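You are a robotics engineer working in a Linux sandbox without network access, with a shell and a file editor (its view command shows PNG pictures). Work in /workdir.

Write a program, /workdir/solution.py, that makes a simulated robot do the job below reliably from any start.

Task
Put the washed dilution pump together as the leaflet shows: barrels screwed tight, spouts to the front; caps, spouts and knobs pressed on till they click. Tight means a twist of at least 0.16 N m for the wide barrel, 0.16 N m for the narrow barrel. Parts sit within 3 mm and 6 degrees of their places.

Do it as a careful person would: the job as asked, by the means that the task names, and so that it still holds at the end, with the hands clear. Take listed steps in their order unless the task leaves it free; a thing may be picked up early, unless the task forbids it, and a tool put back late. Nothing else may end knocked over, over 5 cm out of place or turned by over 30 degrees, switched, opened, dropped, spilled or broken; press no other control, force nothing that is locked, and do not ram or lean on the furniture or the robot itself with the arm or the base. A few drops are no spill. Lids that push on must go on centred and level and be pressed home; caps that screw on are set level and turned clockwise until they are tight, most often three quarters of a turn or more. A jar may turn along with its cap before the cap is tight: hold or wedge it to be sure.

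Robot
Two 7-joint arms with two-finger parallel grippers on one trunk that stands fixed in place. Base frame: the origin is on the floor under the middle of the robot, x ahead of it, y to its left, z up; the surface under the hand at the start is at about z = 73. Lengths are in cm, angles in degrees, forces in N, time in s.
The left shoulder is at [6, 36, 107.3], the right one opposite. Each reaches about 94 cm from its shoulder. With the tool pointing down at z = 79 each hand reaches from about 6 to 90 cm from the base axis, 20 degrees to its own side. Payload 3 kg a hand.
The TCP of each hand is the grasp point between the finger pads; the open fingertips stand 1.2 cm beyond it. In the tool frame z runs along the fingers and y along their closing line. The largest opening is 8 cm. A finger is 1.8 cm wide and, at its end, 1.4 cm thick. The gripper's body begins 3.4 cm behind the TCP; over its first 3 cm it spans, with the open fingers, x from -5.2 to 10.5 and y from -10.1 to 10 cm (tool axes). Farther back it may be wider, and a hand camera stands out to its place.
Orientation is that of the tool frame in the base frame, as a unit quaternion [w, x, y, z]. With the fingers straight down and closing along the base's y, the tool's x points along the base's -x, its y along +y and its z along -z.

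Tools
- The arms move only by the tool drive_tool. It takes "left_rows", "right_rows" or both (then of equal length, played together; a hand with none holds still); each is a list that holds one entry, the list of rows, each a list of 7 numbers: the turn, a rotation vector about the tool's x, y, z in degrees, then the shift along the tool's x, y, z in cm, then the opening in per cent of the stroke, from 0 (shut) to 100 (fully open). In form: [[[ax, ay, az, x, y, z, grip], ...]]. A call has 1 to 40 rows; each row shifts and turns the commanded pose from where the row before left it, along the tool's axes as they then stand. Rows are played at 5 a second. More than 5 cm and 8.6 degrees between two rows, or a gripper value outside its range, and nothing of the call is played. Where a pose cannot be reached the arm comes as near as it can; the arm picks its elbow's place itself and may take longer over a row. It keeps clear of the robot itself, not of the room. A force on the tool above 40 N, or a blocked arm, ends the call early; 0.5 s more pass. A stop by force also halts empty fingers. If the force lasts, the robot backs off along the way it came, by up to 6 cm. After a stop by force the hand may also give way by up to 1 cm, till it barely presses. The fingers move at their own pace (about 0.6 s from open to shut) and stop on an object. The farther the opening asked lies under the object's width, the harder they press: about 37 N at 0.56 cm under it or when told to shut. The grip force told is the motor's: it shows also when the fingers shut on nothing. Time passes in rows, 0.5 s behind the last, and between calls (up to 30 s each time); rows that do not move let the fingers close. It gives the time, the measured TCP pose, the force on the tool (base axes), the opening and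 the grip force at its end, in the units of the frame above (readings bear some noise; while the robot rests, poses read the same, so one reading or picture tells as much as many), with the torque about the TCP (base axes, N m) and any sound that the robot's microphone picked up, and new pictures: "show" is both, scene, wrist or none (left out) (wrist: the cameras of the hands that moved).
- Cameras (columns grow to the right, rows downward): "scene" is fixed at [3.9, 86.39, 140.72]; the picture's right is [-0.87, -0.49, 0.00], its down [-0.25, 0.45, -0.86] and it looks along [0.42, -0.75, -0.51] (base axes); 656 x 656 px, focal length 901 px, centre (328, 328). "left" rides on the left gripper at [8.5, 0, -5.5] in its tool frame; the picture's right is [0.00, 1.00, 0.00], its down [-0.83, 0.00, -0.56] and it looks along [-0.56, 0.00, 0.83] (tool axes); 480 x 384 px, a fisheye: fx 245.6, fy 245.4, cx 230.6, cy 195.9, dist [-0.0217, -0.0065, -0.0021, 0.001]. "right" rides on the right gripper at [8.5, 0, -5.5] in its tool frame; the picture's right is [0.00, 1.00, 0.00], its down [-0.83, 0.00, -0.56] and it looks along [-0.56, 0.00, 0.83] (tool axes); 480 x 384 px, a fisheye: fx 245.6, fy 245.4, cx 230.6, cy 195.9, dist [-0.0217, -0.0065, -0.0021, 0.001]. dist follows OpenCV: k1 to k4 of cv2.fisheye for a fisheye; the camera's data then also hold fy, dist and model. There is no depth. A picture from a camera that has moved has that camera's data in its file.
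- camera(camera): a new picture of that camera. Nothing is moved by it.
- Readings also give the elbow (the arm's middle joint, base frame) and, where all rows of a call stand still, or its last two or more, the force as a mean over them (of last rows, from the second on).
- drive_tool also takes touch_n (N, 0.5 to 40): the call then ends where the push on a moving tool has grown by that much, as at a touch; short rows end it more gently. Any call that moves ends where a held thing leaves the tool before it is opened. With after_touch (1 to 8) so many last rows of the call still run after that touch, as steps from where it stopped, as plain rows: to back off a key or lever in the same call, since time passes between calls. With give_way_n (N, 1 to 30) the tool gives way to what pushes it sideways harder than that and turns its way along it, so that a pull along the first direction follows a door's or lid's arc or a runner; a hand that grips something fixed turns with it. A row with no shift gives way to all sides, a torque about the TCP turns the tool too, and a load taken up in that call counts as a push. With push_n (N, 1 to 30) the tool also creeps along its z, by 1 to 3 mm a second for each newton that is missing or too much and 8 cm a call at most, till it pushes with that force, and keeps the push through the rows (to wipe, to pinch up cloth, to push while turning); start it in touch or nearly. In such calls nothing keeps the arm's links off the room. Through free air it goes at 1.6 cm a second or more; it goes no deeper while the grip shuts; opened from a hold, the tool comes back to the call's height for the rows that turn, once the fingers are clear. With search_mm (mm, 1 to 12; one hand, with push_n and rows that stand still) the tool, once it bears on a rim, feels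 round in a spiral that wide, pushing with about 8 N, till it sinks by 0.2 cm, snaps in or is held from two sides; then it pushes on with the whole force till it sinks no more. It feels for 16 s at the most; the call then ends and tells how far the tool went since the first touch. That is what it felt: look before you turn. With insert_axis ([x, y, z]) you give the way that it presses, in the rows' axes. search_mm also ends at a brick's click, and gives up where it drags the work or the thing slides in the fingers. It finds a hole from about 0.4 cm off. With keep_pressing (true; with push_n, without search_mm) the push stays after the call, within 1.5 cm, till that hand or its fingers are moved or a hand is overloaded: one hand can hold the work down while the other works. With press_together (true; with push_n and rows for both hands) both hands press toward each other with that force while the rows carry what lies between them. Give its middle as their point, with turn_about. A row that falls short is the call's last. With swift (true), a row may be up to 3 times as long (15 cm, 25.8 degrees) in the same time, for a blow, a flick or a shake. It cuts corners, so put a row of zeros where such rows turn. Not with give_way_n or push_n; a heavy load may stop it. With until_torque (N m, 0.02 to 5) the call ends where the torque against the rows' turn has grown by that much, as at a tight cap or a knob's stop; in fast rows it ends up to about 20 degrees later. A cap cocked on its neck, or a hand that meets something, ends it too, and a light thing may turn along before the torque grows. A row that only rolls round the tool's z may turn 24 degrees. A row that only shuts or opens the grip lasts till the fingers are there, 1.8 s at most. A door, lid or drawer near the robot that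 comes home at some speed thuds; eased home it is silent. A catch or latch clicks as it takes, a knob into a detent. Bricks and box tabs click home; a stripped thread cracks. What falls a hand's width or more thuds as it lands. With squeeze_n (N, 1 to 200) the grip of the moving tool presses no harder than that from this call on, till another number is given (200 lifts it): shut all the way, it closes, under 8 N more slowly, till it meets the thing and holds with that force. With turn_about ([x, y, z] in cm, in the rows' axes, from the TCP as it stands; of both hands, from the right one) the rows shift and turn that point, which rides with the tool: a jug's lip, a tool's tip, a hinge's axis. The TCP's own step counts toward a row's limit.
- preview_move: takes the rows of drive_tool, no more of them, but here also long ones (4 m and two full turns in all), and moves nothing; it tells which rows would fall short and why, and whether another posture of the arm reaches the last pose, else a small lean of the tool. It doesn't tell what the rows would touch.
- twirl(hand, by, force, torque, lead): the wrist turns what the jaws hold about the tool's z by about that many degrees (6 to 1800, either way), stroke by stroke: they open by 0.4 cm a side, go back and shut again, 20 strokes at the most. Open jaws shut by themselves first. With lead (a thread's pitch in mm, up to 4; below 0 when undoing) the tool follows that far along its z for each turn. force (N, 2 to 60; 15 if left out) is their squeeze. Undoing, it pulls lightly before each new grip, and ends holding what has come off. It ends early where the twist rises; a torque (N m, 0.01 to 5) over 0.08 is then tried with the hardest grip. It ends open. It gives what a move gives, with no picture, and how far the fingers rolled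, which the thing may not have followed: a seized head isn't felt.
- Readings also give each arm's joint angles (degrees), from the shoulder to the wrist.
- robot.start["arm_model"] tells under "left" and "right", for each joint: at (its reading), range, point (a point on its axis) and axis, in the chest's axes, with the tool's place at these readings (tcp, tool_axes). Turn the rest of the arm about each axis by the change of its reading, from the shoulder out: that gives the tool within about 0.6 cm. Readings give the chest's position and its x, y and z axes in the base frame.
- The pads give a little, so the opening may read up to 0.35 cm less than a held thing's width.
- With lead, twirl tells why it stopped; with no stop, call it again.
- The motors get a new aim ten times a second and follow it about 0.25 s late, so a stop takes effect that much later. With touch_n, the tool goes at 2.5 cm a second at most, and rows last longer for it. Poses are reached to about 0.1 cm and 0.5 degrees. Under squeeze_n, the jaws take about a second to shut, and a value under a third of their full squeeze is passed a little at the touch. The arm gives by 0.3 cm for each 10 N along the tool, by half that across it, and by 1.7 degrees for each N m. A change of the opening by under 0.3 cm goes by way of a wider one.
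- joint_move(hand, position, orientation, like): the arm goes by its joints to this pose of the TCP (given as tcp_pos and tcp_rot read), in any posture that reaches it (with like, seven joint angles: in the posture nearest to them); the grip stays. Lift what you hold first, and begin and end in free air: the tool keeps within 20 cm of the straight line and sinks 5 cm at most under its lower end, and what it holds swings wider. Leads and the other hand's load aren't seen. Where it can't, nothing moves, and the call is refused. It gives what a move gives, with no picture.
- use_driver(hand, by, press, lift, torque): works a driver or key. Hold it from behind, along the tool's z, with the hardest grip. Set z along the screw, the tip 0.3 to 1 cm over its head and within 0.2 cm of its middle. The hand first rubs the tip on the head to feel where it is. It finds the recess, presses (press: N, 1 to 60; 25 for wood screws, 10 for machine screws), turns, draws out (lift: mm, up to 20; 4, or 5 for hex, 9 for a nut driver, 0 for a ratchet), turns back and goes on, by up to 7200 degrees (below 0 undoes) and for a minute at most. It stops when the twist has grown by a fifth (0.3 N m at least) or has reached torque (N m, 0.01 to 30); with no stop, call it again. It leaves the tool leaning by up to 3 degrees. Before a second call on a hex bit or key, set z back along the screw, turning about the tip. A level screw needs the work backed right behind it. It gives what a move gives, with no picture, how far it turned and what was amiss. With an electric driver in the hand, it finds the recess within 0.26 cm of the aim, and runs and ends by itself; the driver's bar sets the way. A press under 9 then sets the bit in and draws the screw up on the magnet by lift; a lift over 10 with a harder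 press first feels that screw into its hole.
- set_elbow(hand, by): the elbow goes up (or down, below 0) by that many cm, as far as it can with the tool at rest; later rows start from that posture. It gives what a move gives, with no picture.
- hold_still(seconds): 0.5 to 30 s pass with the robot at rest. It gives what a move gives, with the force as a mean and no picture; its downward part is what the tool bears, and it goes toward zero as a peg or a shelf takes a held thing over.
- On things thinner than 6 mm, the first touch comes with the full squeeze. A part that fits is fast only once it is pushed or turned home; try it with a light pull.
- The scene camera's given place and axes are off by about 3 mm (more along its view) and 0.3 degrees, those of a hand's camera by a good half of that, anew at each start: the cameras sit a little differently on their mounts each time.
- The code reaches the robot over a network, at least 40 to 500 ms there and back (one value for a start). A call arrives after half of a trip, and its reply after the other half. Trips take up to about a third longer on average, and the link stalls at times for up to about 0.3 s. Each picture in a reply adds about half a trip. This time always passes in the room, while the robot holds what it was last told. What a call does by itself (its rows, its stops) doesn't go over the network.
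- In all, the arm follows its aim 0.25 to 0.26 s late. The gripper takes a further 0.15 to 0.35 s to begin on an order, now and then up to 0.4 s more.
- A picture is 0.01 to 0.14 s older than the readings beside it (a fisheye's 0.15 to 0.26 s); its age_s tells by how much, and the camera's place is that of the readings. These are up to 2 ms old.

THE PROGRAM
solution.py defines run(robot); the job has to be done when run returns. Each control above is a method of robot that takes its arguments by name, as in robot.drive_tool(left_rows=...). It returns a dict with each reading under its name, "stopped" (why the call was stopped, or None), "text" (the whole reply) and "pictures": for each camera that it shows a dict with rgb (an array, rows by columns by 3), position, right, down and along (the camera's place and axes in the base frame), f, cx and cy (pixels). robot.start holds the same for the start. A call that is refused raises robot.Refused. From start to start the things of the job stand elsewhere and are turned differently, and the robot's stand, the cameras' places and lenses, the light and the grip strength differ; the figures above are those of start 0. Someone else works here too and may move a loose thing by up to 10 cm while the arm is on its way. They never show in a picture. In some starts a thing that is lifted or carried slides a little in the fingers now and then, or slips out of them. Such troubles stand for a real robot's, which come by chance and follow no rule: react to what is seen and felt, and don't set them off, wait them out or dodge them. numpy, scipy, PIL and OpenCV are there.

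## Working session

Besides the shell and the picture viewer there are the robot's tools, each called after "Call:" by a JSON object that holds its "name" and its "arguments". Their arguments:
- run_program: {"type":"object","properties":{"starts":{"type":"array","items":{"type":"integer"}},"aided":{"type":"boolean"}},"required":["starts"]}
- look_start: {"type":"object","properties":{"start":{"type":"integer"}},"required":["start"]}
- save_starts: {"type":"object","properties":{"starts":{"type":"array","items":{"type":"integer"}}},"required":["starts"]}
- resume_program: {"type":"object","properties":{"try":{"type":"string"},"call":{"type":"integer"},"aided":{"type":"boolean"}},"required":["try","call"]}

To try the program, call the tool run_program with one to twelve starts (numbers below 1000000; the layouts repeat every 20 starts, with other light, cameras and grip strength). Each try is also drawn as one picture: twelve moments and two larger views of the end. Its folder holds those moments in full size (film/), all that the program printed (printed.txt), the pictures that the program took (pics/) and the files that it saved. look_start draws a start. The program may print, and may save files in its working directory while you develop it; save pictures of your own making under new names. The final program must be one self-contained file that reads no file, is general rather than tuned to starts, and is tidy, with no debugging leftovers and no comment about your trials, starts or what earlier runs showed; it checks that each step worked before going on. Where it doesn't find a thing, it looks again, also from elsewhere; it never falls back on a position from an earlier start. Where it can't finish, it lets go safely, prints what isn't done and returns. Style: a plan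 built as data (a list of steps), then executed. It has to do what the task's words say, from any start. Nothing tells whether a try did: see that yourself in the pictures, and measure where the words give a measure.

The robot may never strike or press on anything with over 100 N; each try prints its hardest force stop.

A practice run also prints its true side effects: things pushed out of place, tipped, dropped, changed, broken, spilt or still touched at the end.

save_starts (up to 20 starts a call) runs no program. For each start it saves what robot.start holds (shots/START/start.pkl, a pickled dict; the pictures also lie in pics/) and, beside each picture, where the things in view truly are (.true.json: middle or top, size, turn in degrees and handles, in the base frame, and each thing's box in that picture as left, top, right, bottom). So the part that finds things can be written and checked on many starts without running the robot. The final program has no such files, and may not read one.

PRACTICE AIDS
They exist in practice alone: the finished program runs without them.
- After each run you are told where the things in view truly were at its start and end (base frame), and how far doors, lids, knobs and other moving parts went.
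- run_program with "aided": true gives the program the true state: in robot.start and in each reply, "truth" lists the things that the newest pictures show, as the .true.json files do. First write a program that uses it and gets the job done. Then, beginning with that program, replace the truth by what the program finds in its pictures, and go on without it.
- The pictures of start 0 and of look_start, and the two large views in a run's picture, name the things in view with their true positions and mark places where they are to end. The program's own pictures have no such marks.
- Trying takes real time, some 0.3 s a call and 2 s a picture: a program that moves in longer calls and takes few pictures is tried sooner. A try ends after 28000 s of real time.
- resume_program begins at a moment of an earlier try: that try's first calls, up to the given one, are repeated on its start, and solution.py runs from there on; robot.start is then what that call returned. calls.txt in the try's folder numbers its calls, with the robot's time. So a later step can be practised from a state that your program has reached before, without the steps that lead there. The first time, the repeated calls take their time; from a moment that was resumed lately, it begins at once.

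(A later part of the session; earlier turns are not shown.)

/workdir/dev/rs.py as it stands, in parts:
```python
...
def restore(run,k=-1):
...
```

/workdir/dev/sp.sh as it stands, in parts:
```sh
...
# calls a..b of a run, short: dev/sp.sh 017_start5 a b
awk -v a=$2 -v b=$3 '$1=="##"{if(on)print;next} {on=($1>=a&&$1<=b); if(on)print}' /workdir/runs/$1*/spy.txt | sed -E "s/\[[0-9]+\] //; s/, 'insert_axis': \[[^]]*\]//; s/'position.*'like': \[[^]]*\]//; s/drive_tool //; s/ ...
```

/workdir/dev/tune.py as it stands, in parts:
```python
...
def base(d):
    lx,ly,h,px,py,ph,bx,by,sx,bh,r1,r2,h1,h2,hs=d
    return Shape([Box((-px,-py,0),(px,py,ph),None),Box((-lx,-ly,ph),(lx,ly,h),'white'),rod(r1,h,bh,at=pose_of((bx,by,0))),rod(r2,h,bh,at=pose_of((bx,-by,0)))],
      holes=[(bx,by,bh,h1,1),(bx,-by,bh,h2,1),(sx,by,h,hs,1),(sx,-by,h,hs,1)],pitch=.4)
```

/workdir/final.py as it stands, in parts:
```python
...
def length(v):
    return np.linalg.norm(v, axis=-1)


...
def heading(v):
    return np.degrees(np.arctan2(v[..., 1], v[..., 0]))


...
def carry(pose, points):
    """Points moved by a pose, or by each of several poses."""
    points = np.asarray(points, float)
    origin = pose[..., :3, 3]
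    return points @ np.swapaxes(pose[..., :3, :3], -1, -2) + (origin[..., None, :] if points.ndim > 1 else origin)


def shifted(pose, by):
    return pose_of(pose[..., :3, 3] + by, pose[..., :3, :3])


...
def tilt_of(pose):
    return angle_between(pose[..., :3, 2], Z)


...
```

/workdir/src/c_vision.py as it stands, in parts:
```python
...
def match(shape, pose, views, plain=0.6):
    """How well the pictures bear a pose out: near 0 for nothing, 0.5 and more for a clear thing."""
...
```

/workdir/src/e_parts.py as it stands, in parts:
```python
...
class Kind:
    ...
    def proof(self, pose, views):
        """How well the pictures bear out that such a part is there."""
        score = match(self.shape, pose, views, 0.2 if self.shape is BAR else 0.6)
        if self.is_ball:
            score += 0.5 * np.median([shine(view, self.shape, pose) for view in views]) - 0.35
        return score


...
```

```bash
cd /workdir && cat > t3.py <<'P'
from dev.rs import *
cv2.setNumThreads(1)
for run in ('017_start0','017_start14','017_start9','017_start7','017_start8'):
    F,W,P,S,V,states,records=restore(run)
    print(run,[(t['name'],t['centre'],t['yaw'],t['tilt']) for t in S[-1]['truth'] if t['name'] in('spout','handle bar','pump base')])
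    for r in records:
        if r[0]=='measure' and r[1]=='spout':
            v=V(r[2])[0]; b=v.tool@r[3]; axes=v.tool[:3,:3]; piv=v.tool[:3,3]
            T=min([t for t in v.truth if t['name']=='spout'],key=lambda t:length(t['centre']-carry(b,SPOUT.middle)))
            p=fit(SPOUT,b,[v],(0.03,0.03,0.03,1,1,4),axes,pivot=piv)
            print('   ',f"yaw {heading(b[:3,0]):.1f} -> {heading(p[:3,0]):.1f} true {T['yaw']} tilt {tilt_of(b):.1f} -> {tilt_of(p):.1f} / {T['tilt']} match {match(SPOUT,b,[v]):.2f} {match(SPOUT,p,[v]):.2f}")
    # seated: positives and negatives
    rs=[r for r in records if r[0]=='seated']
    for r in rs:
        i=r[1]; v=V(r[2])[0]; base=r[3]; st=PLAN[i]
        pr=lambda st,dz=0: st.kind.proof(shifted(base@st.home,dz*Z),[v])
        ft=lambda st: st.kind.proof(fit(st.kind.shape,base@st.home,[v],(0.08,0.08,0.08,1,1,2),windows=(3,2,1.5)),[v])
        later=[s for s in PLAN[i+1:i+3] if s.place==st.place or st.place==(1.7,0.0)]
        print('  ',i,st.kind.name,f'{pr(st):.2f} fit {ft(st):.2f} raised {pr(st,.6):.2f} | absent',[(s.kind.name,round(ft(s),2)) for s in PLAN[i+1:i+3]])
P
export OMP_NUM_THREADS=1; python3 t3.py | sed 's/np.float64//g; s/[()]//g'
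```

```text
017_start0 ['handle bar', [54.6, -7.1, 88.6], -90.0, 1, 'spout', [47.2, -2.5, 80.1], -89.0, 0, 'spout', [47.2, -11.5, 80.1], -90.0, 0]
    yaw 179.8 -> 179.5 true -90.0 tilt 0.2 -> 0.4 / 1 match 0.50 0.54
    yaw -179.7 -> -180.0 true -90.0 tilt 0.2 -> 0.0 / 0 match 0.75 0.76
   0 large ball 0.70 fit 0.75 raised 0.71 | absent ['small ball', -0.4, 'blue cage', 0.02]
   1 small ball 0.96 fit 0.96 raised 0.97 | absent ['blue cage', 0.1, 'orange cage', 0.14]
   2 blue cage 0.82 fit 0.84 raised 0.37 | absent ['orange cage', 0.19, 'wide barrel', 0.04]
   3 orange cage 0.77 fit 0.82 raised 0.50 | absent ['wide barrel', 0.09, 'narrow barrel', 0.04]
   4 wide barrel 0.56 fit 0.58 raised 0.52 | absent ['narrow barrel', 0.03, 'wide plunger', -0.07]
   5 narrow barrel 0.71 fit 0.72 raised 0.61 | absent ['wide plunger', -0.15, 'narrow plunger', -0.03]
   6 wide plunger 0.26 fit 0.28 raised 0.21 | absent ['narrow plunger', -0.07, 'blue cap', -0.02]
   7 narrow plunger 0.18 fit 0.21 raised 0.07 | absent ['blue cap', 0.01, 'orange cap', 0.04]
   8 blue cap 0.57 fit 0.58 raised 0.47 | absent ['orange cap', -0.08, 'spout', 0.07]
   9 orange cap 0.47 fit 0.50 raised 0.41 | absent ['spout', -0.0, 'spout', 0.02]
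   10 spout 0.60 fit 0.63 raised 0.38 | absent ['spout', 0.01, 'handle bar', -0.12]
   11 spout 0.55 fit 0.56 raised 0.39 | absent ['handle bar', 0.17, 'knob', -0.05]
   12 handle bar 0.50 fit 0.57 raised -0.05 | absent ['knob', -0.0, 'knob', -0.11]
   13 knob 0.84 fit 0.84 raised 0.56 | absent ['knob', -0.05]
017_start14 ['handle bar', [54.6, -7.0, 88.6], 90.0, 0, 'spout', [47.3, -2.6, 80.1], -90.0, 0, 'spout', [47.2, -11.5, 80.1], -92.0, 0]
    yaw 179.8 -> 178.9 true -89.0 tilt 0.4 -> 1.3 / 1 match 0.25 0.50
    yaw -179.7 -> 179.7 true -91.0 tilt 0.3 -> 1.3 / 4 match 0.40 0.63
   0 large ball 0.79 fit 0.84 raised 0.85 | absent ['small ball', np.float32-0.35, 'blue cage', -0.02]
   1 small ball 0.91 fit 0.88 raised 0.94 | absent ['blue cage', 0.02, 'orange cage', 0.13]
   2 blue cage 0.85 fit 0.87 raised 0.47 | absent ['orange cage', 0.06, 'wide barrel', 0.07]
   3 orange cage 0.66 fit 0.77 raised 0.43 | absent ['wide barrel', 0.08, 'narrow barrel', -0.02]
   4 wide barrel 0.62 fit 0.65 raised 0.53 | absent ['narrow barrel', 0.04, 'wide plunger', -0.06]
   5 narrow barrel 0.61 fit 0.61 raised 0.55 | absent ['wide plunger', -0.04, 'narrow plunger', -0.1]
   6 wide plunger 0.32 fit 0.34 raised 0.22 | absent ['narrow plunger', -0.09, 'blue cap', -0.06]
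   7 narrow plunger 0.30 fit 0.30 raised 0.12 | absent ['blue cap', 0.01, 'orange cap', 0.11]
   8 blue cap 0.60 fit 0.65 raised 0.52 | absent ['orange cap', -0.12, 'spout', 0.05]
   9 orange cap 0.52 fit 0.58 raised 0.55 | absent ['spout', 0.01, 'spout', 0.07]
   10 spout 0.64 fit 0.71 raised 0.35 | absent ['spout', -0.01, 'handle bar', 0.11]
   11 spout 0.54 fit 0.62 raised 0.30 | absent ['handle bar', 0.11, 'knob', -0.03]
   12 handle bar 0.44 fit 0.56 raised -0.07 | absent ['knob', 0.01, 'knob', -0.02]
   13 knob 0.85 fit 0.85 raised 0.46 | absent ['knob', -0.02]
   14 knob 0.84 fit 0.85 raised 0.47 | absent []
017_start9 ['handle bar', [71.9, -24.0, 75.2], 179.0, 0, 'spout', [47.3, -2.5, 80.1], -91.0, 0, 'spout', [47.2, -11.5, 80.1], -91.0, 0]
    yaw -179.8 -> -179.1 true -90.0 tilt 0.1 -> 0.7 / 1 match 0.56 0.53
    yaw -180.0 -> -179.8 true -91.0 tilt 0.2 -> 0.8 / 1 match 0.64 0.68
   0 large ball 0.87 fit 0.87 raised 0.93 | absent ['small ball', np.float32-0.35, 'blue cage', -0.04]
   1 small ball 0.84 fit 0.85 raised 0.86 | absent ['blue cage', 0.18, 'orange cage', 0.15]
   2 blue cage 0.83 fit 0.86 raised 0.31 | absent ['orange cage', -0.04, 'wide barrel', 0.04]
   3 orange cage 0.76 fit 0.77 raised 0.29 | absent ['wide barrel', 0.1, 'narrow barrel', 0.02]
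   4 wide barrel 0.63 fit 0.64 raised 0.59 | absent ['narrow barrel', 0.01, 'wide plunger', -0.02]
   5 narrow barrel 0.60 fit 0.61 raised 0.55 | absent ['wide plunger', -0.05, 'narrow plunger', -0.06]
   6 wide plunger 0.26 fit 0.28 raised 0.19 | absent ['narrow plunger', -0.09, 'blue cap', -0.05]
   7 narrow plunger 0.26 fit 0.27 raised 0.21 | absent ['blue cap', -0.03, 'orange cap', -0.11]
   8 blue cap 0.80 fit 0.80 raised 0.32 | absent ['orange cap', 0.08, 'spout', 0.04]
   9 orange cap 0.78 fit 0.79 raised 0.35 | absent ['spout', 0.02, 'spout', -0.02]
   10 spout 0.65 fit 0.68 raised 0.40 | absent ['spout', -0.0, 'handle bar', -0.15]
   11 spout 0.68 fit 0.75 raised 0.40 | absent ['handle bar', 0.12, 'knob', -0.02]
017_start7 ['handle bar', [77.5, -29.8, 75.2], 180.0, 0, 'spout', [52.3, -7.5, 80.1], -90.0, 0, 'spout', [85.5, -22.3, 74.6], 180.0, 115]
    yaw 179.9 -> 179.6 true -90.0 tilt 0.1 -> 1.4 / 0 match 0.28 0.57
   0 large ball 0.71 fit 0.73 raised 0.76 | absent ['small ball', -0.35, 'blue cage', -0.02]
   1 small ball 0.60 fit 0.60 raised 0.62 | absent ['blue cage', -0.01, 'orange cage', 0.12]
   2 blue cage 0.77 fit 0.78 raised 0.14 | absent ['orange cage', 0.35, 'wide barrel', 0.1]
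   3 orange cage 0.76 fit 0.77 raised 0.36 | absent ['wide barrel', 0.07, 'narrow barrel', -0.02]
   4 wide barrel 0.56 fit 0.57 raised 0.54 | absent ['narrow barrel', 0.02, 'wide plunger', -0.09]
   5 narrow barrel 0.71 fit 0.72 raised 0.61 | absent ['wide plunger', -0.07, 'narrow plunger', -0.09]
   6 wide plunger 0.45 fit 0.45 raised 0.32 | absent ['narrow plunger', 0.03, 'blue cap', -0.02]
   7 narrow plunger 0.18 fit 0.19 raised 0.09 | absent ['blue cap', -0.02, 'orange cap', 0.1]
   8 blue cap 0.67 fit 0.69 raised 0.40 | absent ['orange cap', 0.03, 'spout', 0.07]
   9 orange cap 0.78 fit 0.81 raised 0.30 | absent ['spout', 0.07, 'spout', -0.01]
   10 spout 0.60 fit 0.67 raised 0.30 | absent ['spout', 0.01, 'handle bar', 0.02]
017_start8 ['handle bar', [72.5, -24.7, 75.2], 180.0, 0, 'spout', [47.2, -2.7, 80.2], -86.0, 3, 'spout', [77.6, -9.9, 77.1], 180.0, 8]
    yaw 179.8 -> -179.9 true -87.0 tilt 0.2 -> 0.3 / 2 match 0.37 0.37
    yaw 179.7 -> 179.7 true -88.0 tilt 0.3 -> 0.5 / 11 match 0.51 0.51
   0 large ball 0.84 fit 0.88 raised 0.90 | absent ['small ball', -0.35, 'blue cage', -0.02]
   1 small ball 1.02 fit 0.98 raised 1.05 | absent ['blue cage', 0.02, 'orange cage', 0.11]
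   2 blue cage 0.78 fit 0.81 raised 0.73 | absent ['orange cage', 0.02, 'wide barrel', 0.14]
   3 orange cage 0.62 fit 0.70 raised 0.19 | absent ['wide barrel', 0.06, 'narrow barrel', -0.0]
   4 wide barrel 0.59 fit 0.60 raised 0.52 | absent ['narrow barrel', 0.06, 'wide plunger', -0.01]
   5 narrow barrel 0.64 fit 0.68 raised 0.54 | absent ['wide plunger', -0.15, 'narrow plunger', 0.03]
   6 wide plunger 0.29 fit 0.32 raised 0.26 | absent ['narrow plunger', -0.08, 'blue cap', -0.06]
   7 narrow plunger 0.20 fit 0.23 raised 0.09 | absent ['blue cap', -0.01, 'orange cap', 0.07]
   8 blue cap 0.76 fit 0.77 raised 0.34 | absent ['orange cap', 0.09, 'spout', 0.02]
   9 orange cap 0.56 fit 0.69 raised 0.36 | absent ['spout', 0.02, 'spout', -0.02]
```

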